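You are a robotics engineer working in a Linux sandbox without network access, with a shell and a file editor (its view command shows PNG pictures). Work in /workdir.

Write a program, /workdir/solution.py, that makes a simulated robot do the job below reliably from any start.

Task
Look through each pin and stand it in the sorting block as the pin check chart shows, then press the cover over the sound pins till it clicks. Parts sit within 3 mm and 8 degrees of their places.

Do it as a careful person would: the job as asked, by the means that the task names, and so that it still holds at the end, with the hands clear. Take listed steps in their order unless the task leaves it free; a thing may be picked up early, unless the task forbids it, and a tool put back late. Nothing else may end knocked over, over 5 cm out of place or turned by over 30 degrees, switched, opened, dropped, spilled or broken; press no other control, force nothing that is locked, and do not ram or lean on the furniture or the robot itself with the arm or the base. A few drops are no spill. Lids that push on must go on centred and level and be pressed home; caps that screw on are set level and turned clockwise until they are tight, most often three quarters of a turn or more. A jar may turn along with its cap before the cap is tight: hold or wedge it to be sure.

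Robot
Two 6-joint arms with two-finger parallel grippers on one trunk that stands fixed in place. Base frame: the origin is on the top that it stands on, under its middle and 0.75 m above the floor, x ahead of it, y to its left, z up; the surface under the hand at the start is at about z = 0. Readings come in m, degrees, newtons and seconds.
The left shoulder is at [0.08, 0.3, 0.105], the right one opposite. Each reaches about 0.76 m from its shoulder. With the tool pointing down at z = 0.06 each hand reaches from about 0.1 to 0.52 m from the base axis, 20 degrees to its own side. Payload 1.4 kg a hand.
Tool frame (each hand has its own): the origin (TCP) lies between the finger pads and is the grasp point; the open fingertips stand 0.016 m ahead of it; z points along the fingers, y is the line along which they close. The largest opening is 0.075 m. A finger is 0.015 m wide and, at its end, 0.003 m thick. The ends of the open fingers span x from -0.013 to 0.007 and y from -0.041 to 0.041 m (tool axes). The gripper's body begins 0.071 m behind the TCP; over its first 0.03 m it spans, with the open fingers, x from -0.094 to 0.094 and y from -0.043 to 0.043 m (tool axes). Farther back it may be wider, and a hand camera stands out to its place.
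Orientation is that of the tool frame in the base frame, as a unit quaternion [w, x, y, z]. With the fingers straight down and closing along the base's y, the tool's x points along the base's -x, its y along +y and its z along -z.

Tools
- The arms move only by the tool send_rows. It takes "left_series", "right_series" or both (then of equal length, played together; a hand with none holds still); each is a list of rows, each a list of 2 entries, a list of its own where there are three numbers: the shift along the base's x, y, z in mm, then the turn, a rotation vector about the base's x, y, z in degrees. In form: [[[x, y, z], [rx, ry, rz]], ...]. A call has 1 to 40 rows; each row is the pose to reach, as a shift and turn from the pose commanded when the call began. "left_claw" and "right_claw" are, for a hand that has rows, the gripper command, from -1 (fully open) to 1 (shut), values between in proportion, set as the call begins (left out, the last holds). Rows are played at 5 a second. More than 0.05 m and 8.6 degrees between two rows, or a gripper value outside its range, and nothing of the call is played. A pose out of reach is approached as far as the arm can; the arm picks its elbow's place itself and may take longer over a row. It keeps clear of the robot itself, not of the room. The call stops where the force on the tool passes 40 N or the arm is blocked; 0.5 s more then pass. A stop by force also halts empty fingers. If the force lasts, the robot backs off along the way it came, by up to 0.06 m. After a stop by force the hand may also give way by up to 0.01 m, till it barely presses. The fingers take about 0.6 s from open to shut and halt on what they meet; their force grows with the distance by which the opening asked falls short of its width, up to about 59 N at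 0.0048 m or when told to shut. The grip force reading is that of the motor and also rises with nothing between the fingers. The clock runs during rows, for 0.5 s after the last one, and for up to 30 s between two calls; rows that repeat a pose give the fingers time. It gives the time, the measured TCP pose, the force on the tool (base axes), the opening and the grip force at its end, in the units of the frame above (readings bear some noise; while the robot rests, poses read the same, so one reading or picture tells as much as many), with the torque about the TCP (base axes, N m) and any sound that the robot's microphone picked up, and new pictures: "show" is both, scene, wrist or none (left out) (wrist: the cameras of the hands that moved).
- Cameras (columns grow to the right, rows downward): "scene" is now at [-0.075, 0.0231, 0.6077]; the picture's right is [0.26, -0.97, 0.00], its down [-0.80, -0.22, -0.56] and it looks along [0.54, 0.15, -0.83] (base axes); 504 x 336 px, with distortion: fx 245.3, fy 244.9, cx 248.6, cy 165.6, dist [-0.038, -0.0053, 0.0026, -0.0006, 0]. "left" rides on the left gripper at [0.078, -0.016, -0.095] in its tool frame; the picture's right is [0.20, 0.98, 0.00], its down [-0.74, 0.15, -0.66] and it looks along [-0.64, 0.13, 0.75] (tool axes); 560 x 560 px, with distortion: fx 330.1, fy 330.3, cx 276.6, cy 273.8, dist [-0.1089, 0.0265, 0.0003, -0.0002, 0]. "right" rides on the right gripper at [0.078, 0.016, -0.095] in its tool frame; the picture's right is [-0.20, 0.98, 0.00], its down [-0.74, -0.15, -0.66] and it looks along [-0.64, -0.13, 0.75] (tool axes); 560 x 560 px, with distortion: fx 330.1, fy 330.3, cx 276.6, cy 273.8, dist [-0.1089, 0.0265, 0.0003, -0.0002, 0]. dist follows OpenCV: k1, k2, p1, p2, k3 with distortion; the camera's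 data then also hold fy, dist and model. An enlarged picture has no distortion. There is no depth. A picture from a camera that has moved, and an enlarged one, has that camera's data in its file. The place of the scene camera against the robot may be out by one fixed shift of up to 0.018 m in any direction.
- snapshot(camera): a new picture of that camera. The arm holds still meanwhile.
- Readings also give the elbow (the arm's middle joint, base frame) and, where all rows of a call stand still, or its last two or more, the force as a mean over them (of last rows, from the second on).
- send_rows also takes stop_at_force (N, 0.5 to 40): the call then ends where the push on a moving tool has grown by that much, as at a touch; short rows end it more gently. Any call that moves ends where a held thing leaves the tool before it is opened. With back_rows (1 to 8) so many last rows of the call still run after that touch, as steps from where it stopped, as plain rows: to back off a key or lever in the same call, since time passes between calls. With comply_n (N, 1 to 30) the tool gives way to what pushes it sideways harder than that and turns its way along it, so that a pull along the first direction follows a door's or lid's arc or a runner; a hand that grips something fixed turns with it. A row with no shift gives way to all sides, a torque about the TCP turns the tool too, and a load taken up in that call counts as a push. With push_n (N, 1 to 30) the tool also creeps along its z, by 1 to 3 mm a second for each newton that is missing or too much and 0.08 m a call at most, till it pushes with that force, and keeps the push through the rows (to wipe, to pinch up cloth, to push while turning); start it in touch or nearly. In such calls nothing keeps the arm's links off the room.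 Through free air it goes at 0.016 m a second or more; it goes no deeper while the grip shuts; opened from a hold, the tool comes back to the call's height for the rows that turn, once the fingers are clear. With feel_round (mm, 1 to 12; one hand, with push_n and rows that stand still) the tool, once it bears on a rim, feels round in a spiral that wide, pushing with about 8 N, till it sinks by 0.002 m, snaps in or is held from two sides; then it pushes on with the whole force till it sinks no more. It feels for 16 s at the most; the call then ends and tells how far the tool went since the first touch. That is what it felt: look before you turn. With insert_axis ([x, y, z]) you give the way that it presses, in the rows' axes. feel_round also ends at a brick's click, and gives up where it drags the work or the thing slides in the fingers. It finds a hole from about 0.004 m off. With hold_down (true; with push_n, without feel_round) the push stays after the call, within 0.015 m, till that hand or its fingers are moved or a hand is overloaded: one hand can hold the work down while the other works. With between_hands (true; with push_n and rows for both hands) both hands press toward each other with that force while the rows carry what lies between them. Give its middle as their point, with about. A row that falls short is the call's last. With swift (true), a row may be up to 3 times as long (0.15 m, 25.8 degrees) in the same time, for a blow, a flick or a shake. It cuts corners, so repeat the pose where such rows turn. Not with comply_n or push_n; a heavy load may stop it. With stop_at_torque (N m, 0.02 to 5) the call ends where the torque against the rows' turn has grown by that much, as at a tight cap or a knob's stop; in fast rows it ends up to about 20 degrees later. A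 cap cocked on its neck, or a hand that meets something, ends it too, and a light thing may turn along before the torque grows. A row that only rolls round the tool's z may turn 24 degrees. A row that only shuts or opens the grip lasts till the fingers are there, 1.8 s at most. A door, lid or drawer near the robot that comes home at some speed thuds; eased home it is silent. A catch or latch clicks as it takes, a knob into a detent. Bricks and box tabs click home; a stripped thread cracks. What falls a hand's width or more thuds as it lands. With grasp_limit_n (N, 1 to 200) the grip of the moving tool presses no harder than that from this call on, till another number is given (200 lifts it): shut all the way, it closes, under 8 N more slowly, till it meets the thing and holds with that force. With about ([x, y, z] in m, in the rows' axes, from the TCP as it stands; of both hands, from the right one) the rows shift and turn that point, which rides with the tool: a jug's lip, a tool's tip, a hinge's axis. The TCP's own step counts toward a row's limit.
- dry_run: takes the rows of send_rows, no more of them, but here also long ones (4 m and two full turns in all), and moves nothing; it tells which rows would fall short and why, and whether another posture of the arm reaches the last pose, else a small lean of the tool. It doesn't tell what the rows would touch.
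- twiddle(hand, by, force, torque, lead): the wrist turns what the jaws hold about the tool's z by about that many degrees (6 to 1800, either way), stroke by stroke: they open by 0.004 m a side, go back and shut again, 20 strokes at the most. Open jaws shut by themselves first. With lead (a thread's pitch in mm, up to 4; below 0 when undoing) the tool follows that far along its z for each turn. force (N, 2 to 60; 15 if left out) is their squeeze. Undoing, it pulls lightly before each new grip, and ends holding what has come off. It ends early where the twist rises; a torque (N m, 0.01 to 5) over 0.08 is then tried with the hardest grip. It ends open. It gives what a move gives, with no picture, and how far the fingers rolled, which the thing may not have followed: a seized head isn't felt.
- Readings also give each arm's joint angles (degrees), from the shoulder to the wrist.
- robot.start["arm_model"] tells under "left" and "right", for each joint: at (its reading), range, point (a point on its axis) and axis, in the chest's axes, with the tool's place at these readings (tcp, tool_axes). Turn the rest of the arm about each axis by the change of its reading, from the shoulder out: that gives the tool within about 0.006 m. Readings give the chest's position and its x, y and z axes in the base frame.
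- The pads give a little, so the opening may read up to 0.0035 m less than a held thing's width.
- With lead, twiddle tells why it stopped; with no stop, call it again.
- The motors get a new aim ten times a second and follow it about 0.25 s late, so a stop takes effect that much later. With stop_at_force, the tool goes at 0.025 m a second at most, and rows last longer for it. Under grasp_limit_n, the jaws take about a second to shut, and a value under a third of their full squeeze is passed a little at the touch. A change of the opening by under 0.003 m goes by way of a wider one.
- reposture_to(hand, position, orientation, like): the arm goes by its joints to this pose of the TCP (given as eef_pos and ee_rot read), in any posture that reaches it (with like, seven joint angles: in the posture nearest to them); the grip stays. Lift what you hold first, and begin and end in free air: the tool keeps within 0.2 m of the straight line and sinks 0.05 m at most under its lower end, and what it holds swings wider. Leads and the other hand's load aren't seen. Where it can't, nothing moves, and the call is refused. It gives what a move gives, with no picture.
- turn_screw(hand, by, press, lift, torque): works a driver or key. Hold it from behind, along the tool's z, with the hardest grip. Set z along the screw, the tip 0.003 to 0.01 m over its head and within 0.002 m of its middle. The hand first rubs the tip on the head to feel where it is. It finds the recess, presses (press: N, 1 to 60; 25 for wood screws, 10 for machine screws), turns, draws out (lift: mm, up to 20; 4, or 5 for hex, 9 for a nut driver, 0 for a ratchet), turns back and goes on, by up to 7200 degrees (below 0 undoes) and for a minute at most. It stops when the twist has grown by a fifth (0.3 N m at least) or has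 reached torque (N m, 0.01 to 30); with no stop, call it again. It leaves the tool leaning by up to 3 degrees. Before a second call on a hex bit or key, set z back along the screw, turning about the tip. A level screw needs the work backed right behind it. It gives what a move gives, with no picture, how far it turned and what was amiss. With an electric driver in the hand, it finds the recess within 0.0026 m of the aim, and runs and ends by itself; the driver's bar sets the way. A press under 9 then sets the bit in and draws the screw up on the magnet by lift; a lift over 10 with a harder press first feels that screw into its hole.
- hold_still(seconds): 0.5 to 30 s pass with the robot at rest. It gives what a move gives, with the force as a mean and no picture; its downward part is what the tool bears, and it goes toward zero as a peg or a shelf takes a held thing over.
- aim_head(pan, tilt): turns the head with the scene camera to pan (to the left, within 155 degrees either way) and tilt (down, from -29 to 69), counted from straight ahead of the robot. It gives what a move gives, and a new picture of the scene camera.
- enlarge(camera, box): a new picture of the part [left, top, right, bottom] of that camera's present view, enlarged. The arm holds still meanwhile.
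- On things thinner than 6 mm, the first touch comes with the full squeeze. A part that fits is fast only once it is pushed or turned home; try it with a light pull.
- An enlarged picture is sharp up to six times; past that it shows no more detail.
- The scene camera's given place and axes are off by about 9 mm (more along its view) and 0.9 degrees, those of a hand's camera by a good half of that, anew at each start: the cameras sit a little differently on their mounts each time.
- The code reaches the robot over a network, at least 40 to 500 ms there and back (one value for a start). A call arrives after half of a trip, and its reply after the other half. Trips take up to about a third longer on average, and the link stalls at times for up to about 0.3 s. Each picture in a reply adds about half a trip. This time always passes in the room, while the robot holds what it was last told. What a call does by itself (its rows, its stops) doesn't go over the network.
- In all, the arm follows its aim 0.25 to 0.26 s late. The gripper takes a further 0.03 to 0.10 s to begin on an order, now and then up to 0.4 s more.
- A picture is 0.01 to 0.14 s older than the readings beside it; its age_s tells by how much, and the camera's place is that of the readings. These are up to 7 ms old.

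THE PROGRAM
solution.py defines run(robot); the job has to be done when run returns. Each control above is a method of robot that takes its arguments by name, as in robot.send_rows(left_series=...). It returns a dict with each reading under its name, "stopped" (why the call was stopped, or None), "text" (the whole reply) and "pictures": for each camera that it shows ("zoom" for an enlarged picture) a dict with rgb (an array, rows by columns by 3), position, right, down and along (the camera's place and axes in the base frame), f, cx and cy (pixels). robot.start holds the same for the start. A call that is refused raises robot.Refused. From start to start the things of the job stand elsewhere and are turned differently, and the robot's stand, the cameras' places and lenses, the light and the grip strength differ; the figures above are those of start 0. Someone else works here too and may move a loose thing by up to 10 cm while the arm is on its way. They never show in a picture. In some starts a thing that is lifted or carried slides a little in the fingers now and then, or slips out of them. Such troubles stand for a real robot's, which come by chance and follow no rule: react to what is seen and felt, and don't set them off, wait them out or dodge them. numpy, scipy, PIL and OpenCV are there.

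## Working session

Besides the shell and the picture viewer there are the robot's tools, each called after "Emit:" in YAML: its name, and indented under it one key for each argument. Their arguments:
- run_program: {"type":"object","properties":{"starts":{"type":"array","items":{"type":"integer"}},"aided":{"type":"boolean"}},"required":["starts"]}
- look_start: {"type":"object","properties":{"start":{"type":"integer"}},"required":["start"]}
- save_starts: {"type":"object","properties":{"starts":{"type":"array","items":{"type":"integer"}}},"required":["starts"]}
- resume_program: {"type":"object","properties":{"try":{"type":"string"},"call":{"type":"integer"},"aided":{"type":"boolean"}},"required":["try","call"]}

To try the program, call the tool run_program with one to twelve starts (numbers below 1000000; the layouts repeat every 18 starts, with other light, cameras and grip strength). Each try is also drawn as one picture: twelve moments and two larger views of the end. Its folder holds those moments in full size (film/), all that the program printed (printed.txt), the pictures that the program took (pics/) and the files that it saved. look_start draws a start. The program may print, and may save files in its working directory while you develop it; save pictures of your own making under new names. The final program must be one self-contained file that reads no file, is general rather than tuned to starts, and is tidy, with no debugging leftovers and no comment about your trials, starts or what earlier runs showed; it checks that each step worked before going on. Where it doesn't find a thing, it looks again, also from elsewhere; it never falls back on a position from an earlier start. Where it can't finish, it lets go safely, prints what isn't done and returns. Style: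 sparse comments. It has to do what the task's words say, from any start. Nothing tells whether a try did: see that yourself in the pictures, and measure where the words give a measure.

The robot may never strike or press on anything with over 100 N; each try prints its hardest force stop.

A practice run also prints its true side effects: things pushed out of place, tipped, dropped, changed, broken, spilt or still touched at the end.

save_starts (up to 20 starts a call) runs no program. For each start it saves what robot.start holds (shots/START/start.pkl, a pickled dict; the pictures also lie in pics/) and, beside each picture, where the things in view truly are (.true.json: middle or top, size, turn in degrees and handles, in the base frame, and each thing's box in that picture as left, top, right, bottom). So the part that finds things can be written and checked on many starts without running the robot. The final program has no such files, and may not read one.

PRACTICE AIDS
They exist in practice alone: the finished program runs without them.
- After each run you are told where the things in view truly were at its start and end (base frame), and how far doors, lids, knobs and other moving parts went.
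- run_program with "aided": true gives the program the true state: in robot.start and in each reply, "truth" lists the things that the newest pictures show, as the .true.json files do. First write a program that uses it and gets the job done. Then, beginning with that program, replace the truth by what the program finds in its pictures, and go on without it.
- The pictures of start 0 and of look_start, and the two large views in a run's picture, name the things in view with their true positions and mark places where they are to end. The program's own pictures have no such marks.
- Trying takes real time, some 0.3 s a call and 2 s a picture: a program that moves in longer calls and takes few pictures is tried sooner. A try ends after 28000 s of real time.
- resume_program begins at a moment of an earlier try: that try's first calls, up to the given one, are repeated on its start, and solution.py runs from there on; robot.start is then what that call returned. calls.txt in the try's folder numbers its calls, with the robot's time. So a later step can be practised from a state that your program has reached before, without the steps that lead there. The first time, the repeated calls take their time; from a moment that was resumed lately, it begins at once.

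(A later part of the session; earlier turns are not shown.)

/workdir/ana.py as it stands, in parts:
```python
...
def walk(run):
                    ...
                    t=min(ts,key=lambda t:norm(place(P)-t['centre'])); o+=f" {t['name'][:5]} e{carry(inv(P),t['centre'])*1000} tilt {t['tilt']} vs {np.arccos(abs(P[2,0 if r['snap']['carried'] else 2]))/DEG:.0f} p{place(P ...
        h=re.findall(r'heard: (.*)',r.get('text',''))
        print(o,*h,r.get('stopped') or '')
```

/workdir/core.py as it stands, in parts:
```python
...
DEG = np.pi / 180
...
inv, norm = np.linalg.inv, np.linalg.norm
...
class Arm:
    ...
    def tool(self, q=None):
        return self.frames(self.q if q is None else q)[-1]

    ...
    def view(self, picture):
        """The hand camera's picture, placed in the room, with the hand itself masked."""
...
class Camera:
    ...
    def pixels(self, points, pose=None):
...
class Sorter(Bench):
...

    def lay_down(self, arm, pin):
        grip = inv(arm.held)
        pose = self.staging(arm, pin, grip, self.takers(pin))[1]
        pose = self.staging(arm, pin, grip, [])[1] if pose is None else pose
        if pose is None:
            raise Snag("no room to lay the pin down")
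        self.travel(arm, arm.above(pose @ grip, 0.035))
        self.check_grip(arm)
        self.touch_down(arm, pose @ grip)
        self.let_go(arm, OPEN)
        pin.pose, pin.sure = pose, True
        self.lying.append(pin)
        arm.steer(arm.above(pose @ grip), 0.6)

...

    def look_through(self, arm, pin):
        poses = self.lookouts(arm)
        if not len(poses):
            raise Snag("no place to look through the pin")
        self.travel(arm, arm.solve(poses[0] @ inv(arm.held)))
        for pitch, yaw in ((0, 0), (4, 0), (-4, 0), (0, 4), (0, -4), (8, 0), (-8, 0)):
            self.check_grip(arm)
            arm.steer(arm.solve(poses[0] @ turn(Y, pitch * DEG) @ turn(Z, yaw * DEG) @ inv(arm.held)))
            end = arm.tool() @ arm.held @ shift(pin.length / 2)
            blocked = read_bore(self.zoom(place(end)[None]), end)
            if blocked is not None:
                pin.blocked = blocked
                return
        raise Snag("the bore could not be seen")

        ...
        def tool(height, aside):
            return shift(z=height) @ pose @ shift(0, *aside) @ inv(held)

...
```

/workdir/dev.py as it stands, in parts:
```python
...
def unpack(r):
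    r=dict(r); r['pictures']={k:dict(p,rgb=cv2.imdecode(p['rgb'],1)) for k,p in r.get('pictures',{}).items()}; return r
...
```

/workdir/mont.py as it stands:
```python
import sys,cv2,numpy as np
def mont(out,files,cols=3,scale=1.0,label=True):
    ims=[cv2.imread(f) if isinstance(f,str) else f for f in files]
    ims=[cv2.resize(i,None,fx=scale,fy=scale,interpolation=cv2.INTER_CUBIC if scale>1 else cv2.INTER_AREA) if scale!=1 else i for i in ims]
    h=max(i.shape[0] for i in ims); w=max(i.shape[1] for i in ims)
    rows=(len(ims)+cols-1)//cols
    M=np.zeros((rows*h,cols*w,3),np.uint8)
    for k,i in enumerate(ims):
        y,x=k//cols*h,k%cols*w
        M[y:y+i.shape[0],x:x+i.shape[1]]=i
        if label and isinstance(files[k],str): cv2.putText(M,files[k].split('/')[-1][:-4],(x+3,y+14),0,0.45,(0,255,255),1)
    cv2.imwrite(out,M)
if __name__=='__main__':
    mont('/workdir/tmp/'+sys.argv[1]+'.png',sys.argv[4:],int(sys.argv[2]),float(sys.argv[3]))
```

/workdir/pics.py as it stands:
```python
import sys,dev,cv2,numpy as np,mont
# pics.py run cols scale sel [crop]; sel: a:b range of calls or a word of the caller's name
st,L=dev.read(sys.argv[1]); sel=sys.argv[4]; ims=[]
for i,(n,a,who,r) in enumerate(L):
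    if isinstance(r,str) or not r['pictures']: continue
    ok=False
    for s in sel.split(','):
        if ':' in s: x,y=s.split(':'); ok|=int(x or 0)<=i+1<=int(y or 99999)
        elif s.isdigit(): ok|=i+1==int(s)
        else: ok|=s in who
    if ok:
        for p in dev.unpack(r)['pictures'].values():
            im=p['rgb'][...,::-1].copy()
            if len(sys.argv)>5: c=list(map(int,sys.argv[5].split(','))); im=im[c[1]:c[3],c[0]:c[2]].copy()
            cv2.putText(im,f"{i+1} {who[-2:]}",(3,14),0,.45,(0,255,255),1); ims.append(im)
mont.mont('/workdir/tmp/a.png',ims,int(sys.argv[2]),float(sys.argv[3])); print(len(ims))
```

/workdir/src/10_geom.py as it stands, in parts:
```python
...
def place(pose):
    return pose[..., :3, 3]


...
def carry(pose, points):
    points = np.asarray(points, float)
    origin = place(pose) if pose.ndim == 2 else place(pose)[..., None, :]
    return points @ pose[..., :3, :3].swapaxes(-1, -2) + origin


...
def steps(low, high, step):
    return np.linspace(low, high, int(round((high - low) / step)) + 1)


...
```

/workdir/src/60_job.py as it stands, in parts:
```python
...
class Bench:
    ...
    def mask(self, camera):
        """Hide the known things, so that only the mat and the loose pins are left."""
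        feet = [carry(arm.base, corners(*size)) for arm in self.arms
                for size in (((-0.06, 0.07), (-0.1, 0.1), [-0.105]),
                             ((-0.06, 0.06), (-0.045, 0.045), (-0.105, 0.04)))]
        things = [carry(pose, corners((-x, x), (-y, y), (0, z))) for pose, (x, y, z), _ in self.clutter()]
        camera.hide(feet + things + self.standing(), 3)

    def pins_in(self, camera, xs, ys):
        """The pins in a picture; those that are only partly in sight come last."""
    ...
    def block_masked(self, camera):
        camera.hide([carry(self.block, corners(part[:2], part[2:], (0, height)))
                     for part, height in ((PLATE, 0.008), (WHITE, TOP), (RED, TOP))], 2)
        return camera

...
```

View /workdir/tmp/a.png

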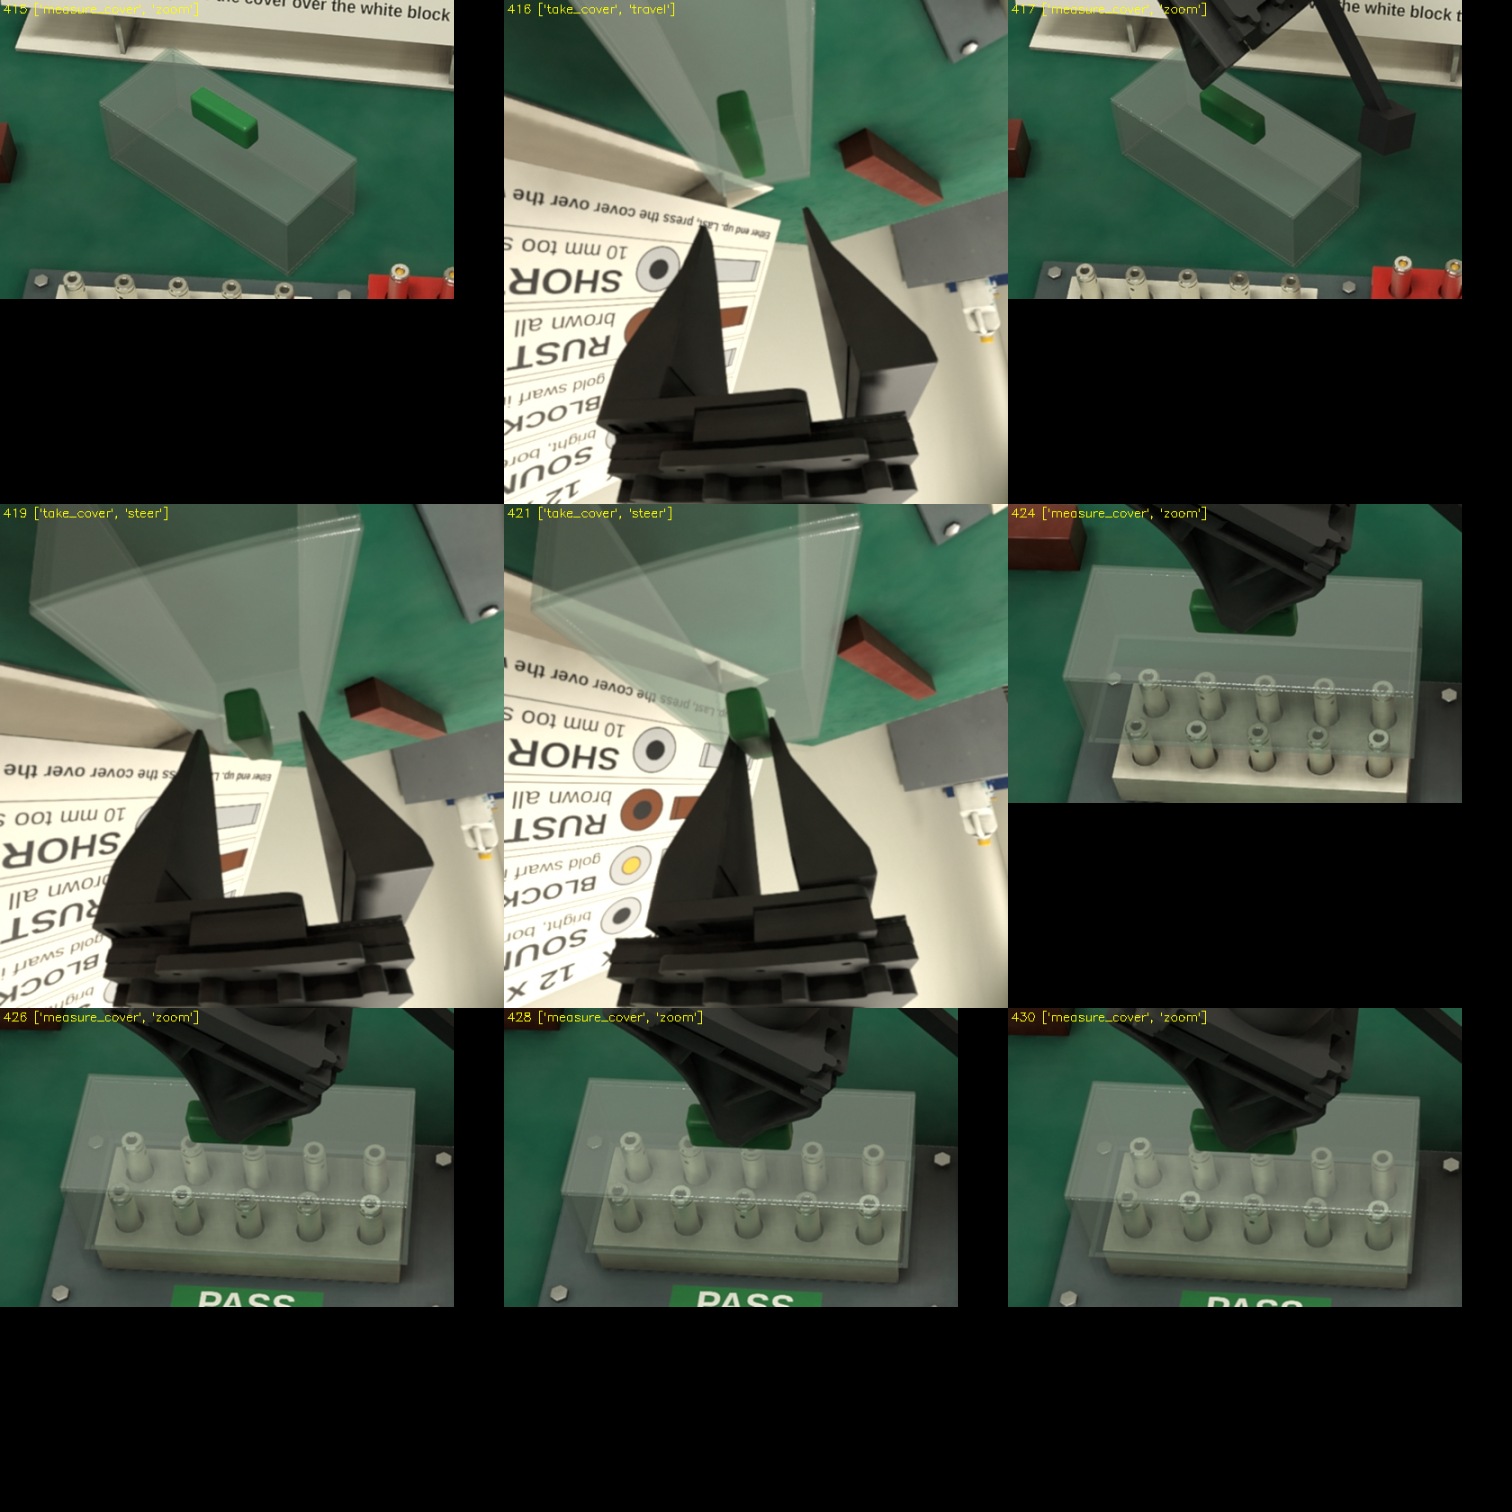

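View /workdir/runs/015_start3/film.png

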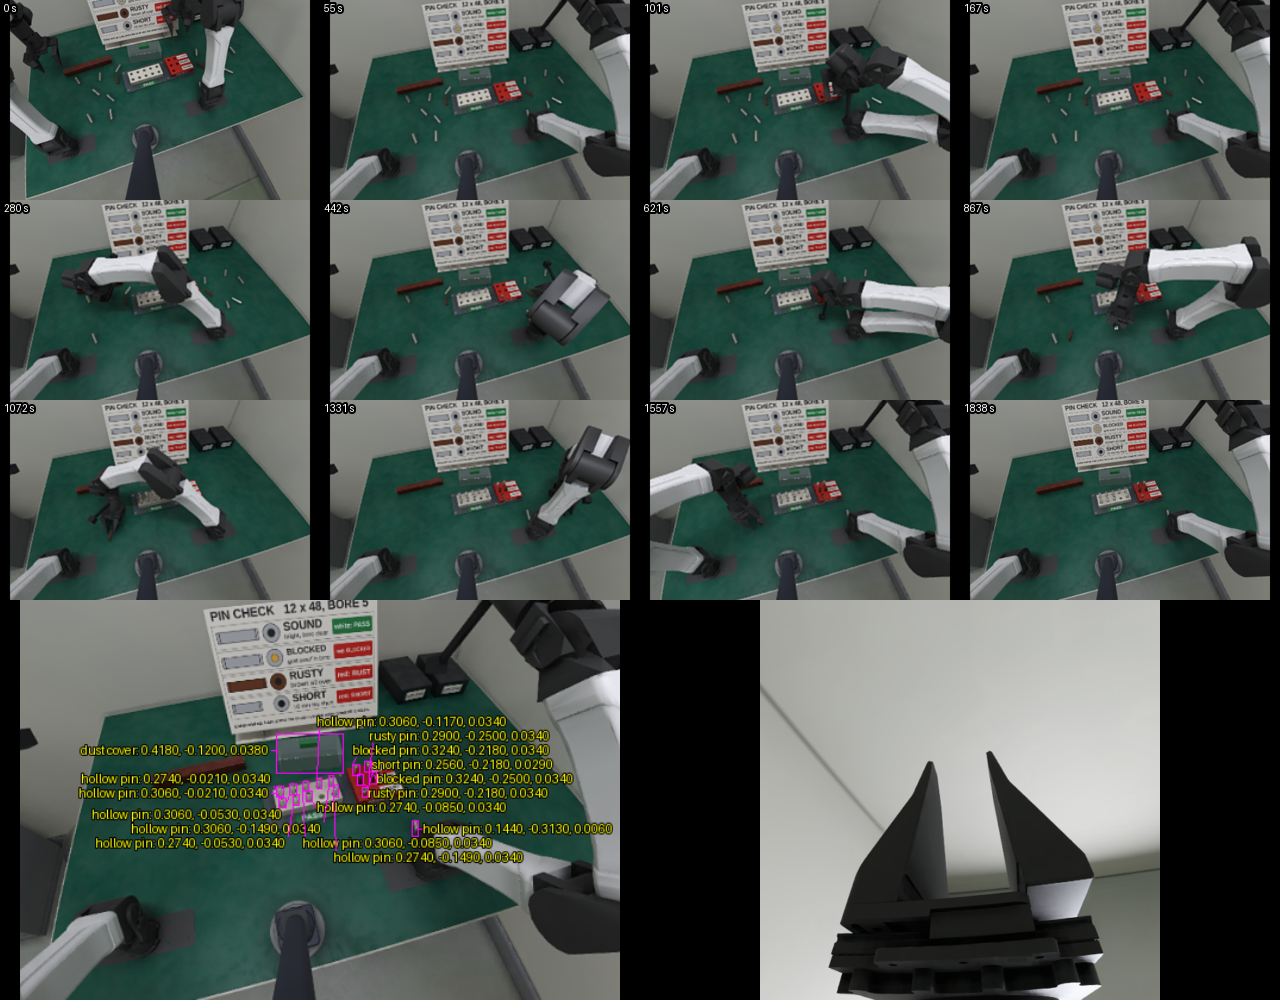

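```bash
cd /workdir && cat > tmp/ev.py <<'E'
# events: true pin movements not explained by carrying; in-hand errors per pin
import sys; sys.path.insert(0,'/workdir')
from ana import *
run=sys.argv[1]; cur=None; out=[]
for i,n,a,who,r,j,arm,W in walk(run):
    if isinstance(r,str): print(i,'REFUSED',r[:100]); continue
    c=r['snap']['carried']
    if c and cur is None: cur=f"{i} {c[0][0]}"; seen=set()
    if c and r.get('truth'):
        A=j.arms[c[0]!='left']; P=W@A.tool()@A.held
        ts=[t for t in r['truth'] if t['name'].endswith('pin')]
        t=min(ts,key=lambda t:norm(place(P)-t['centre'])); tag=[w for w in who if w in('pick','look_through','stand','lay_down')][:1]
        if norm(place(P)-t['centre'])<.02: cur+=f" |{tag[0][0] if tag else '?'}{carry(inv(P),t['centre'])*1000}{t['tilt']-np.arccos(abs(P[2,0]))/DEG:+.0f}".replace('  ',' '); nm=t['name'][:5]
    if c: last=c; lw=who
    if not c and cur: print(cur,nm,'as',last[1],'end',i,lw[:1]); cur=None
    h=re.findall(r'heard: (.*)',r.get('text',''))
    if h or r.get('stopped'): print('   ',i,who,h,r.get('stopped'))
E
python3 tmp/ev.py 015_start0; python3 tmp/ev.py 015_start3
```

```text
39 r |p[ 0.7 0.5 -1.9]+0 |l[-0.2 -1. -0.3]+1 |l[-0.8 -0.3 -0.2]+2 |l[-0.8 -0.3 -0.2]+2 |s[-0.1 -0.6 0.3]+0 |s[ 0.3 0.4 0.1]+1 |s[ 0.1 0.4 0.3]+1 |s[-12.6  0.4  0.4]-0 short as short end 47 ['stand']
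57 r |p[-0.4 0.3 -1.1]+0 |l[-0.3 -0.6 0.3]+1 |l[-0.2 -1.  0. ]+1 |l[-0.2 -1.  0. ]+1 |s[-0.  1.6 0.8]+1 |s[ 0.5 1.5 1.4]+1 |s[ 0.7 0.7 0.9]+1 |s[-4.6 1.3 -0.4]-0 hollo as sound end 65 ['stand']
75 r |p[ 0.1 0. -1.1]+2 |l[ 1.4 -0.9 -1.3]+137 |l[ 1.2 -1.2 -0.1]+137 |l[ 1.2 -1.2 -0.1]+137 |s[ 1.  0.8 1.2]+178 |s[ 1.3 0.6 1.6]+179 |s[ 1.3 -0.1 0.7]+180 |s[-5.9 0.4 0.6]+180 hollo as sound end 83 ['stand']
93 r |p[-0.8 0.4 -1.4]+4 |l[-0. -0.7 0.6]+135 |l[ 0.2 -0.5 -0.1]+135 |l[ 0.2 -0.5 -0.1]+135 |s[-0.1 -0.7 0.6]+178 |s[ 0.4 -0.5 0.4]+179 |s[-0.4 -0.1 0.4]+180 |s[ 0.7 -0.5 -0. ]+180 |s[ 0.6 -0.3 1.1]+180 |s[-5.2 -0.2 -0.4]+180 hollo as sound end 103 ['stand']
113 l |p[ 1.1 -0.7 -1. ]+0 |l[ 0.  1.1 0.1]+145 |l[ 0.1 -0.  0.6]+141 |l[-1.  1.5 0.8]+141 |l[-1.  1.5 0.8]+141 |s[ 0.5 -0.6 0.8]+178 |s[ 0.5 0.3 0.3]+179 |s[ 1.1 0.3 0.5]+180 |s[-3.2 -1. -0. ]+180 hollo as sound end 122 ['stand']
132 l |p[ 1.7 -0.2 -1.2]+2 |l[-0.5 0.6 0.9]+141 |l[-0.3 -0.  0.4]+142 |l[-0.3 -0.  0.4]+142 |s[ 0.9 0.4 0.9]+179 |s[ 1.  1.5 0.6]+179 |s[ 1.2 1.5 0.2]+179 |s[ 1.2 1.2 0.5]+180 |s[-4.6 -0.  0.2]+180 hollo as sound end 141 ['stand']
151 l |p[ 1.1 -0.5 -1.6]+1 |l[-0.9 0.7 1.7]+136 |l[-0.4 0.6 1.1]+139 |l[-0.4 0.7 1.6]+139 |l[-0.4 0.7 1.6]+139 |s[ 0.7 0.  0.5]+179 |s[ 0.9 0.9 -0.4]+180 |s[ 0.8 0.5 0.5]+180 |s[-5.9 0.2 0.2]+180 hollo as sound end 160 ['stand']
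171 l |p[-1.7 0.3 -0.6]+0 |l[-4. -0.9 1.2]+1 |l[-3.9 -1.8 0.9]+0 |l[-3.9 -1.8 0.9]+0 |s[-1.5 0.1 0.3]+0 |s[-1.7 1.1 -0.4]+1 |s[-2.2 0.8 -0.1]+1 |s[-2.  1.3 -0.5]-0 |s[-1.2 0.3 0.2]-0 |s[-5.2 0.4 0.2]-0 hollo as sound end 181 ['stand']
192 l |p[ 0.6 -1.  0.2]+0 |l[ 2.6 -1.7 -0.3]+0 |l[ 1.1 -1.7 -0.1]+0 |l[ 1.5 -1.7 -0.1]+0 |l[ 2.2 3.3 -0.6]+0 hollo as sound end 197 ['lay_down']
207 l |p[-1.8 2. -1.9]+1 |l[ 0.  1.2 -1. ]+116 |l[-2.2 1.6 0.8]+139 |l[-1.6 1.9 0.4]+139 |l[-1.6 1.9 0.4]+139 |s[-0.7 0.1 0.4]+178 |s[ 0.1 1.4 0.3]+179 |s[ 0.3 1.8 0.4]+179 |s[ 0.  1.9 0.4]+179 |s[ 0.3 1.1 2. ]+175 |s[ 0.  1.1 1.5]+175 |s[ 0.6 1.2 1.3]+175 |s[-7.2 -0.  0. ]+179 hollo as sound end 220 ['stand']
231 l |p[-0.3 -0.4 1. ]+0 |l[ 2.1 -1.2 -0.8]+1 |l[ 1.8 -2. -0.5]+0 |l[ 2. -1.9 -0.7]+0 |l[ 2.8 3.8 -1.3]+0 hollo as sound end 236 ['lay_down']
246 l |p[ 1.6 -0.7 -0.9]+1 |l[-0.  1.2 1.1]+139 |l[-0.7 1.4 1.1]+139 |l[-0.7 1.4 1.1]+139 |s[ 0.2 1.2 0.8]+178 |s[ 1.2 2.  0.9]+180 |s[ 0.3 1.5 -0.2]+179 |s[ 1.2 2.  0.5]+180 |s[-3.8 1.5 -0.8]+180 hollo as sound end 255 ['stand']
265 l |p[-2.  0.6 -0.5]+0 |l[ 0.5 1.7 -0.6]+0 |l[-0.4 1.2 -0.4]+0 |l[-0.2 1.5 -0.6]+0 |l[ 0.6 -2.9 -0.8]+0 hollo as sound end 270 ['lay_down']
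280 r |p[-0.3 -0.8 -0.9]+1 |l[ 0.7 -1.1 -0.2]+136 |l[ 0.9 -0.7 -0.2]+136 |l[ 1.8 -0.3 -0.1]+136 |l[ 1.8 -0.3 -0.1]+136 |s[ 0.9 1.4 1.5]+178 |s[ 1.4 1.7 1.2]+180 |s[ 2.1 1.3 1.5]+180 |s[ 1.3 1.5 1.6]+180 |s[ 1.5 0.9 0.6]+180 |s[-6.5 0.7 0.5]+180 hollo as sound end 291 ['stand']
302 r |p[-2.  1.1 1.1]+2 |l[-1.4 1.3 1.5]+0 |l[-1.5 1.1 1.7]+0 |l[-1.9 1.  2. ]+0 |l[-1.8 0.9 1.7]+0 |l[-2.6 3.6 0.4]+0 rusty as rusty end 308 ['lay_down']
318 r |p[ 0.  0.8 -1.1]-1 |l[-0.8 -1.1 0.4]+1 |l[ 0. -0.8 -0.3]+1 |l[ 0. -0.8 -0.3]+1 |s[-0.5 1.6 1.1]+0 |s[ 0.7 1.1 1.3]+1 |s[ 0.2 -0.2 0.3]-0 |s[-5.  1. -0.5]-0 rusty as rusty end 326 ['stand']
337 l |p[ 0.5 0.3 0.7]+0 |l[-1.  1.4 -0.1]+0 |l[-0.9 2.  0.4]+0 |l[-1.3 1.8 0.3]+0 |l[-1.1 -2.7 0.1]+0 rusty as rusty end 342 ['lay_down']
352 l |p[-0.4 1.7 -1.7]+0 |l[-0.1 1.4 0.4]+106 |l[-0.7 1.2 -0.2]+140 |l[-0.7 1.5 0.5]+139 |l[-0.7 1.5 0.5]+139 |s[-0.4 0.8 0.7]+178 |s[-0.2 0.6 0.8]+179 |s[ 0.4 0.6 1. ]+179 |s[ 0.  1.3 -0.4]+179 |s[ 0.5 1.6 0.6]+179 |s[-5.1 0.  0.4]+180 rusty as rusty end 363 ['stand']
380 l |p[-0.5 0.5 -1. ]-0 |l[-0.5 1.1 -0.4]+1 |l[-0.5 1.8 0.4]+1 |l[-0.5 1.8 0.4]+1 |s[ 0.1 -0.2 -0.3]+0 |s[ 0.6 0.  0.1]-0 |s[-0.2 -0.  1.2]+1 |s[-5.5 -0.2 0.3]-1 block as blocked end 388 ['stand']
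398 r |p[-1.4 0.7 -1. ]+0 |l[ 1.3 -0.8 -0.1]+1 |l[ 1. -1.9 -0.4]+1 |l[ 1. -1.9 -0.4]+1 |s[ 0.4 1.1 -0.2]+0 |s[ 0.3 0.5 0.1]+1 |s[-0.  1.4 0.1]+0 |s[-0.4 0.3 0.5]+1 |s[ 0.3 0.2 0.4]+1 |s[-6.1 -0.4 -0.1]-0 block as blocked end 408 ['stand']
38 l |p[ 3.3 -1. -0.5]+0 |l[ 2.8 -0.4 0.5]+1 |l[ 3.2 -0.5 1. ]+0 |l[ 3.2 -0.5 1. ]+0 |s[ 1.2 0.8 0.8]+0 |s[ 1.4 -0.7 0.3]+1 |s[ 0.9 -1.  0.9]+1 |s[ 1. -0.8 1.2]+1 |s[ 1.5 -1.  1. ]-1 |s[ 1. -0.1 0.9]+2 |s[ 1.9 -0.6 0.6]+0 |s[ 0.7 -1.5 1.8]+1 |s[ 0.9 -0.6 1.7]+1 |s[-2.9 -0.2 1.6]-1 hollo as sound end 52 ['stand']
64 l |p[ 2.8 0.2 0.5]+0 |l[ 1.8 -1.3 1.8]-0 |l[ 2.1 -0.7 1.9]+1 |l[ 2.1 -0.7 1.9]+1 |s[-0.6 -0.  0.7]+0 |s[-0.2 -0.3 0.7]-0 |s[-0.4 -0.4 0.3]+1 |s[-3.2 -1.8 0.5]-0 hollo as sound end 72 ['stand']
83 l |p[ 0.2 0.3 -0.1]+0 |l[ 1.4 -0.7 1.7]+137 |l[ 1.2 -0.7 2.3]+138 |l[ 1.2 -0.7 2.3]+138 |s[-0.9 -0.3 0.3]+179 |s[-0.8 0.5 0.7]+179 |s[-1.3 0.3 0.9]+180 |s[-6.4 0.1 1.2]+180 hollo as sound end 91 ['stand']
102 r |p[-0.7 1.5 -0.7]+0 |l[-0.8 1.  0.2]+0 |l[-1.1 1.7 0.3]+0 |l[-1.1 1.7 0.3]+0 |s[-0.5 0.9 0.6]+0 |s[-0.9 0.6 0.6]+0 |s[-0.4 0.2 0.5]+1 |s[-0.3 0.8 0.2]+1 |s[-0.4 0.8 0.1]+1 |s[-4.7 1.1 0.3]-0 hollo as sound end 112 ['stand']
122 r |p[-1.5 0.6 -1.8]+2 |l[-1.2 0.1 0. ]+84 |l[-1.8 0.6 1.1]+144 |l[-1.7 0.7 0.8]+144 |l[-1.7 0.7 0.8]+144 |s[-1.3 0.6 1.3]+180 |s[-0.6 0.9 0.9]+179 |s[-1.  0.2 0.3]+179 |s[-0.9 0.6 1.1]+179 |s[-4.9 1.1 0.3]+180 hollo as sound end 132 ['stand']
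142 r |p[ 1.5 1.3 -2. ]+0 |l[-0.2 0.3 1.1]+1 |l[-0.3 1.1 0.4]+1 |l[-0.3 1.1 0.4]+1 |s[ 0.1 0.6 0.4]+2 |s[ 0.6 -0.1 0.2]+1 |s[ 0.9 1.4 0.1]+1 |s[-11.1  1.3  0.1]-0 short as short end 150 ['stand']
161 r |p[-0.  0.4 -1. ]+0 |l[-0.7 -0.5 0.6]+90 |l[-1.5 0.4 0.8]+143 |l[-1.8 0.6 0.9]+142 |l[-1.8 0.6 0.9]+142 |s[-0.6 1.7 -0.2]+178 |s[-0.2 1.5 -0.3]+179 |s[-0.6 1.5 -0.1]+179 |s[-0.7 0.4 0.3]+179 |s[-0.3 0.6 0.7]+179 |s[-4.8 0.8 0.3]+180 rusty as rusty end 172 ['stand']
183 r |p[-0.3 0.9 -1.7]+2 |l[-0.3 -0.3 0.2]+90 |l[-2.1 0.3 0.8]+142 |l[-2.7 0.2 0.3]+142 |l[-2.7 0.2 0.3]+142 |s[-1.2 1. -0.6]+178 |s[-0.6 1.2 0.7]+178 |s[-1.4 1.  0.7]+180 |s[-1.4 0.6 -0.3]+180 |s[-1.  0.  0.6]+180 |s[-6.6 -0.4 0.9]+179 block as blocked end 194 ['stand']
205 r |p[-0.9 2.2 -0.3]+1 |l[-2.  2.4 0.6]+1 |l[-1.7 2.3 0.8]+0 |l[-1.7 2.3 0.8]+0 |s[-1.7 1.3 1. ]+1 |s[-2.  0.6 0.1]+1 |s[-1.8 0.2 0.6]+1 |s[-1.9 0.1 0.6]+1 |s[-0.8 1.9 0.2]+1 |s[-1.8 0.4 0.8]+1 |s[-2.3 0.8 0.3]+1 |s[-1.9 0.8 0.4]+1 |s[ 0.1 2.  0.8]+1 |s[-2.3 1.7 1.3]+1 |s[-2.1 1.7 0.6]+1 |s[-1.8 1.2 1.1]+1 |s[ 1.2 1.  3.8]+6 |s[-1.  0.3 4.6]+10 |s[-1.1 1.5 4.6]+9 |s[ 0.7 0.9 3.8]+5 |s[-1.  1.1 4.4]+11 |s[-0.9 1.8 4.4]+11 |s[-1.1 1.5 4.2]+11 |s[ 1.1 1.3 3.7]+5 |s[-1.3 0.1 4.6]+10 |s[ 0.1 1.9 4.2]+5 |s[-1.1 1.2 4.5]+11 |s[-0.5 0.3 4.3]+9 |s[-1.4 0.3 4.4]+11 |l[ 1.  1.  3.4]+11 |l[ 0.4 0.3 3.6]+11 |l[ 0.3 0.4 3.9]+11 |l[-1.6 3.1 -1.3]+0 rusty as rusty end 238 ['rest']
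248 r |p[-1.6 1.2 -0.3]+6 |l[-2.6 2.1 -0.1]+134 |l[-2.6 1.9 -0.4]+134 |l[-2.6 1.9 -0.4]+134 |s[-3.2 1.4 0.9]+138 |s[-2.8 1.  1. ]+179 |s[-2.2 1.4 1. ]+179 |s[-2.4 1.1 0.8]+179 |s[-3.2 1.2 0.8]+180 block as blocked end 257 ['stand']
268 r |p[ 0.2 1.4 0.9]+1 |l[ 0.3 0.  0.7]+0 |l[-1.1 0.1 0.7]+0 |l[-1.1 0.2 0.9]+1 |l[-0.4 -0.3 0.5]+0 |l[-1. -0.6 0.4]+0 hollo as sound end 274 ['lay_down']
284 l |p[ 5.1 -0.4 -0.9]+2 |l[ 3. -0.3 2.3]+138 |l[ 3.7 -0.1 1.8]+139 |l[ 3.7 -0.1 1.8]+139 |s[ 1.1 -1.  0. ]+178 |s[ 0.8 -0.1 0.2]+180 |s[ 0.9 -0.3 1.6]+180 |s[ 0.6 -0.4 0.9]+179 |s[-6.1 -0.9 -0.1]+180 hollo as sound end 293 ['stand']
303 r |p[-0.3 1.2 -0.1]+0 |l[ 0.1 1. -0.2]+0 |l[ 0.3 1.7 -0.3]+0 |l[ 0.  1.3 -0.3]+0 |l[ 0.1 1.3 -0.4]+0 hollo as sound end 308 ['lay_down']
318 r |p[ 2.3 0.8 -2. ]+0 |l[ 0.6 2.  1.1]+139 |l[ 0.6 1.8 1.4]+139 |l[ 0.6 1.8 1.4]+139 |s[ 0.5 0.4 0.2]+178 |s[ 0.4 -0.3 0.2]+178 |s[ 0.5 0.2 0.3]+179 |s[ 0.9 -0.3 0.6]+179 |s[ 0.8 0.5 -0. ]+179 |s[-6.2 0.5 -0.1]+179 hollo as sound end 328 ['stand']
338 l |p[ 2.6 0.8 0.5]+0 |l[ 1. -0.1 1. ]+0 |l[ 1.1 -0.2 1.4]+0 |l[ 1.4 -0.1 1.6]+0 |l[ 1.4 -0.3 1.4]+0 |l[ 1.4 -0.4 1.3]+0 hollo as sound end 344 ['lay_down']
354 l |p[ 2.8 -0.3 -0.9]+0 |l[ 2.  0.1 2.2]+136 |l[ 2.7 0.1 2.4]+138 |l[ 2.2 -0.6 1.5]+139 |l[ 2.2 -0.6 1.5]+139 |s[ 0.6 0.3 0.2]+180 |s[ 0.2 -0.7 1.2]+180 |s[ 0.4 -0.1 1. ]+179 |s[-2.8 -0.2 0.8]+180 hollo as sound end 363 ['stand']
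378 l |p[ 3.9 0.6 -0.3]+2 |l[ 2.6 -0.3 2.5]+138 |l[ 3.1 -1.4 1.9]+138 |l[ 3.1 -1.4 1.9]+138 |s[ 0.5 0.2 0.4]+178 |s[-0.  0.3 0.1]+179 |s[-0.  0.  0.8]+180 |s[ 0.7 0.1 -0. ]+180 |s[-3.5 0. -0.2]+180 hollo as sound end 387 ['stand']
397 r |p[ 0.5 0.5 -1.7]-0 |l[-0.9 0.7 -0. ]+1 |l[-1.  0.6 0.5]+1 |l[-1.  0.6 0.5]+1 |s[-0.3 1. -0.3]+1 |s[-0.1 0.9 0.6]+1 |s[-0.1 0. -0.3]+1 |s[-3.9 1.1 0.3]-0 rusty as rusty end 405 ['stand']
```

```bash
cd /workdir && python3 ana.py 015_start3 207:238; python3 - <<'E'
import sys; sys.path.insert(0,'/workdir')
from ana import *
for run,cs in (('015_start0',(369,)),('015_start3',(368,451,495,512,558))):
  for i,n,a,who,r,j,arm,W in walk(run):
    if i in cs:
        print(run,i,who,arm.name,place(W@arm.tool())*1000,[(np.round(place(W@p[0])[:2]*1000),*p[1:]) for p in r['snap']['lying']])
E
python3 pics.py 015_start3 4 0.7 208,210,218,220,368,451,495,512,558,560:562
```

```text
207 look_through.steer r c[ 95.  -35.3 113.8] w11.1 F1 rusty e[-1.7  2.3  0.8] tilt 20 vs 20 p[105.8 -38.5  99.6] 
208 look_through.zoom 
209 stand.travel r c[ 294.8 -218.3  105.8] w11.1 F2 rusty e[-1.7  1.3  1. ] tilt 1 vs 0 p[ 288.8 -217.4   88.7] 
210 stand.steer r c[ 295.  -220.6   74.1] w11.1 F1 rusty e[-2.   0.6  0.1] tilt 1 vs 0 p[ 289.  -219.6   57. ] 
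211 stand.steer r c[ 294.5 -220.4   73.9] w11.1 F1 rusty e[-1.8  0.2  0.6] tilt 1 vs 0 p[ 288.6 -219.4   56.8] 
212 stand.steer r c[ 295.4 -218.4   76.1] w11.1 F1 rusty e[-1.9  0.1  0.6] tilt 1 vs 0 p[ 289.6 -217.2   58.9] 
213 stand.steer r c[ 303.7 -213.7   72.1] w11.1 F5 rusty e[-0.8  1.9  0.2] tilt 5 vs 4 p[ 298.8 -211.9   54.7] 
214 stand.steer r c[ 293.5 -216.8   76.9] w11.1 F2 rusty e[-1.8  0.4  0.8] tilt 2 vs 1 p[ 287.7 -215.6   59.8] 
215 stand.steer r c[ 292.9 -218.    76.5] w11.1 F1 rusty e[-2.3  0.8  0.3] tilt 1 vs 0 p[ 287.1 -216.9   59.3] 
216 stand.steer r c[ 292.2 -218.8   73. ] w11.1 F1 rusty e[-1.9  0.8  0.4] tilt 1 vs 0 p[ 286.3 -217.8   55.9] 
217 stand.steer r c[ 301.4 -214.7   71.2] w11.1 F5 rusty e[ 0.1  2.   0.8] tilt 5 vs 4 p[ 296.4 -213.1   53.9] 
218 stand.steer r c[ 296.8 -220.1   75.4] w11.1 F1 rusty e[-2.3  1.7  1.3] tilt 1 vs 0 p[ 291.  -218.9   58.3] 
219 stand.steer r c[ 297.2 -219.9   74.2] w11.1 F1 rusty e[-2.1  1.7  0.6] tilt 1 vs 0 p[ 291.3 -218.8   57.1] 
220 stand.steer r c[ 297.8 -219.4   75.9] w11.1 F1 rusty e[-1.8  1.2  1.1] tilt 1 vs 0 p[ 291.9 -218.4   58.8] 
221 stand.steer r c[ 302.8 -221.7   69.3] w11.2 F9 rusty e[ 1.2  1.   3.8] tilt 8 vs 2 p[ 297.6 -220.8   51.9] 
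222 stand.steer r c[ 296.3 -216.2   75.1] w11.2 F1 rusty e[-1.   0.3  4.6] tilt 10 vs 0 p[ 290.4 -215.1   58. ] 
223 stand.steer r c[ 296.1 -216.6   76.3] w11.2 F1 rusty e[-1.1  1.5  4.6] tilt 10 vs 1 p[ 290.3 -215.3   59.1] 
224 stand.steer r c[ 302.7 -215.9   70.8] w11.2 F7 rusty e[ 0.7  0.9  3.8] tilt 8 vs 3 p[ 297.6 -214.6   53.4] 
225 stand.steer r c[ 294.  -221.    75.1] w11.2 F1 rusty e[-1.   1.1  4.4] tilt 11 vs 0 p[ 288.1 -219.9   58. ] 
226 stand.steer r c[ 294.8 -220.7   76. ] w11.2 F1 rusty e[-0.9  1.8  4.4] tilt 11 vs 0 p[ 289.  -219.5   58.9] 
227 stand.steer r c[ 294.7 -221.4   75.2] w11.2 F1 rusty e[-1.1  1.5  4.2] tilt 11 vs 0 p[ 288.9 -220.2   58.1] 
228 stand.steer r c[ 302.4 -220.5   70.4] w11.2 F4 rusty e[ 1.1  1.3  3.7] tilt 8 vs 3 p[ 297.5 -218.9   53.1] 
229 stand.steer r c[ 290.2 -219.1   75.4] w11.2 F1 rusty e[-1.3  0.1  4.6] tilt 11 vs 1 p[ 284.5 -217.9   58.3] 
230 stand.steer r c[ 297.7 -215.2   71.4] w11.2 F6 rusty e[ 0.1  1.9  4.2] tilt 8 vs 3 p[ 292.8 -213.6   54. ] 
231 stand.steer r c[ 300.1 -220.1   74.3] w11.2 F2 rusty e[-1.1  1.2  4.5] tilt 11 vs 0 p[ 294.2 -219.    57.1] 
232 stand.steer r c[ 302.7 -221.1   62.8] w11.2 F6 rusty e[-0.5  0.3  4.3] tilt 10 vs 1 p[ 297.1 -220.1   45.6] 
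233 stand.steer r c[ 295.  -218.2  106.6] w11.2 F1 rusty e[-1.4  0.3  4.4] tilt 11 vs 0 p[ 289.2 -217.1   89.4] 
234 lay_down.travel r c[ 178.9  130.4   34.8] w11.2 F5 rusty e[ 1.   1.   3.4] tilt 100 vs 89 p[ 162.8  136.4   40.5] 
235 touch_down.steer r c[ 174.6  133.1    1.3] w11.2 F5 rusty e[ 0.4  0.3  3.6] tilt 101 vs 90 p[ 158.5  138.9    7.4] 
236 lay_down.touch_down r c[ 174.6  132.8    1. ] w11.2 F3 rusty e[ 0.3  0.4  3.9] tilt 101 vs 90 p[ 158.6  138.7    7.1] 
237 let_go.grip r c[ 173.4  129.6    1.2] w29.8 F3 rusty e[-1.6  3.1 -1.3] tilt 90 vs 90 p[ 157.4  135.6    7.3] 
238 lay_down.steer r c[ 177.1  130.3   43.3] w29.9 F1 
015_start0 369 ['pick', 'travel'] left [  60.8  459.6   61.5] [(array([ 183., -310.]), 'blocked', True, np.float64(0.5)), (array([ 155.,  308.]), 'blocked', True, np.float64(0.5)), (array([  81.,  458.]), 'blocked', False, 1.5)]
015_start3 368 ['pick', 'travel'] right [  88.8 -460.9   61.9] [(array([ 162.,  208.]), 'sound', True, np.float64(0.5)), (array([ 153.,  138.]), 'rusty', True, 1), (array([ 526.,   14.]), 'sound', False, 0.5), (array([ 526.,   58.]), 'sound', False, 0.5), (array([525., -28.]), 'sound', False, 0.5), (array([ 525., -133.]), 'sound', False, 0.5), (array([  68., -459.]), 'sound', False, 1.5), (array([ 513., -163.]), 'sound', False, 0.5)]
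015_start3 451 ['pick', 'travel'] right [  90.3 -460.5   60.7] [(array([ 526.,   14.]), 'sound', False, 0.5), (array([ 526.,   58.]), 'sound', False, 0.5), (array([525., -28.]), 'sound', False, 0.5), (array([ 525., -133.]), 'sound', False, 0.5), (array([  68., -459.]), 'sound', False, 1.5), (array([ 513., -163.]), 'sound', False, 0.5)]
015_start3 495 ['pick', 'travel'] right [  89.9 -458.1   61.9] [(array([ 340.,   11.]), 'short', True, 0), (array([ 526.,   14.]), 'sound', False, 0.5), (array([ 526.,   58.]), 'sound', False, 0.5), (array([525., -28.]), 'sound', False, 0.5), (array([ 525., -133.]), 'sound', False, 0.5), (array([  68., -459.]), 'sound', False, 1.5), (array([ 513., -163.]), 'sound', False, 0.5)]
015_start3 512 ['pick', 'travel'] right [  87.5 -458.5   61.1] [(array([ 322.,   10.]), 'sound', True, 0), (array([ 526.,   14.]), 'sound', False, 0.5), (array([ 526.,   58.]), 'sound', False, 0.5), (array([525., -28.]), 'sound', False, 0.5), (array([ 525., -133.]), 'sound', False, 0.5), (array([  68., -459.]), 'sound', False, 1.5), (array([ 513., -163.]), 'sound', False, 0.5)]
015_start3 558 ['pick', 'travel'] right [  89.4 -458.9   60.4] [(array([ 322.,   10.]), 'sound', True, 0), (array([ 526.,   14.]), 'sound', False, 0.5), (array([ 526.,   58.]), 'sound', False, 0.5), (array([525., -28.]), 'sound', False, 0.5), (array([ 525., -133.]), 'sound', False, 0.5), (array([  68., -459.]), 'sound', False, 1.5), (array([ 513., -163.]), 'sound', False, 0.5)]
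11
```

View /workdir/tmp/a.png

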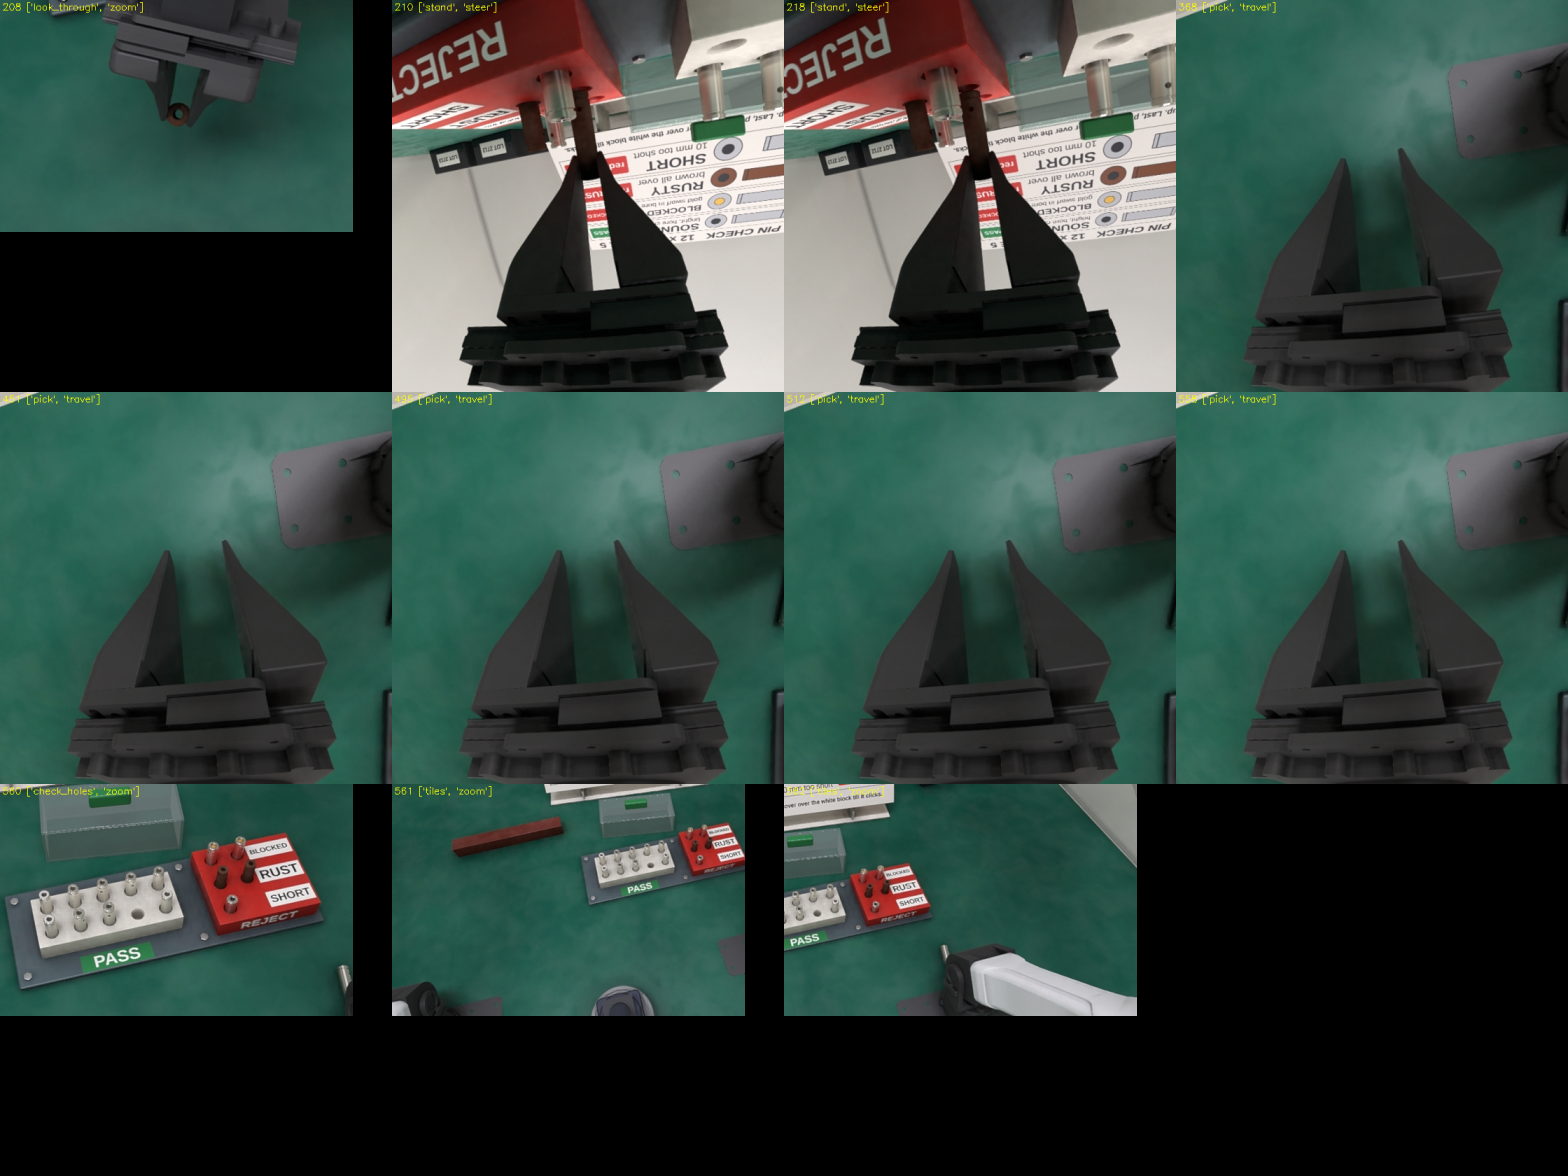

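```bash
cd /workdir && python3 - <<'E'
import sys; sys.path.insert(0,'/workdir')
from ana import *
import mont
ims=[]
for i,n,a,who,r,j,arm,W in walk('015_start3'):
    if 'scan' in who and r['pictures']:
        arm.sightings=[0]*8
        c=arm.view(dev.unpack(r)['pictures'][arm.name]); p=carry(inv(W),(.144,-.313,.006)); uv=c.pixels(p)
        if 0<uv[0]<560 and 0<uv[1]<560:
            j.cover=r['snap']['cover']; j.mask(j.block_masked(c))
            im=(c.rgb[...,::-1]*(0.5+0.5*c.open[...,None])).astype(np.uint8).copy(); cv2.circle(im,tuple(uv.astype(int).tolist()),30,(0,0,255),1); cv2.putText(im,str(i),(3,20),0,.7,(0,255,255),2); ims.append(im)
            print(i,uv,[(round(q,2),place(W@p_.pose)*1000) for q,p_ in j.pins_in(c,steps(-.1,.1,.0015)+p[0],steps(-.1,.1,.0015)+p[1])])
mont.mont('tmp/a.png',ims[:8],4,.7)
E
```

```text
410 [ 535.3  261. ] [(np.float64(0.75), array([ 141. , -308.6,    6. ]))]
414 [  79.   351.7] [(np.float64(0.75), array([ 142.1, -315.3,    6. ]))]
418 [ 528.8   44.7] [(np.float64(0.84), array([ 140.4, -312.2,    6. ]))]
422 [  51.   199.3] [(np.float64(0.69), array([ 142.1, -313. ,    6. ]))]
427 [  34.1  357.2] [(np.float64(0.67), array([ 140.9, -315.1,    6. ]))]
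437 [  99.6  447.9] []
463 [ 207.7  305. ] []
469 [ 451.4  256.5] [(np.float64(0.76), array([ 142.3, -313.9,    6. ]))]
470 [ 472.3  333.2] []
474 [ 181.7  401.2] []
475 [  40.1  352.1] [(np.float64(0.85), array([ 143.1, -312.5,    6. ]))]
484 [ 120.6  405.6] []
485 [  10.1  346.3] [(np.float64(0.82), array([ 143.7, -311.7,    6. ]))]
506 [ 192.7  556.4] []
507 [ 238.5  529.4] []
517 [ 535.6  261.5] [(np.float64(0.75), array([ 140.3, -308.3,    6. ]))]
521 [  81.8  352.2] [(np.float64(0.73), array([ 142., -315.,    6.]))]
525 [ 526.7   43.4] [(np.float64(0.84), array([ 140.4, -311.7,    6. ]))]
529 [  52.1  201.6] [(np.float64(0.67), array([ 141.7, -313.7,    6. ]))]
534 [  35.1  356.8] [(np.float64(0.81), array([ 142.4, -311.7,    6. ]))]
544 [  98.   449.2] []
```

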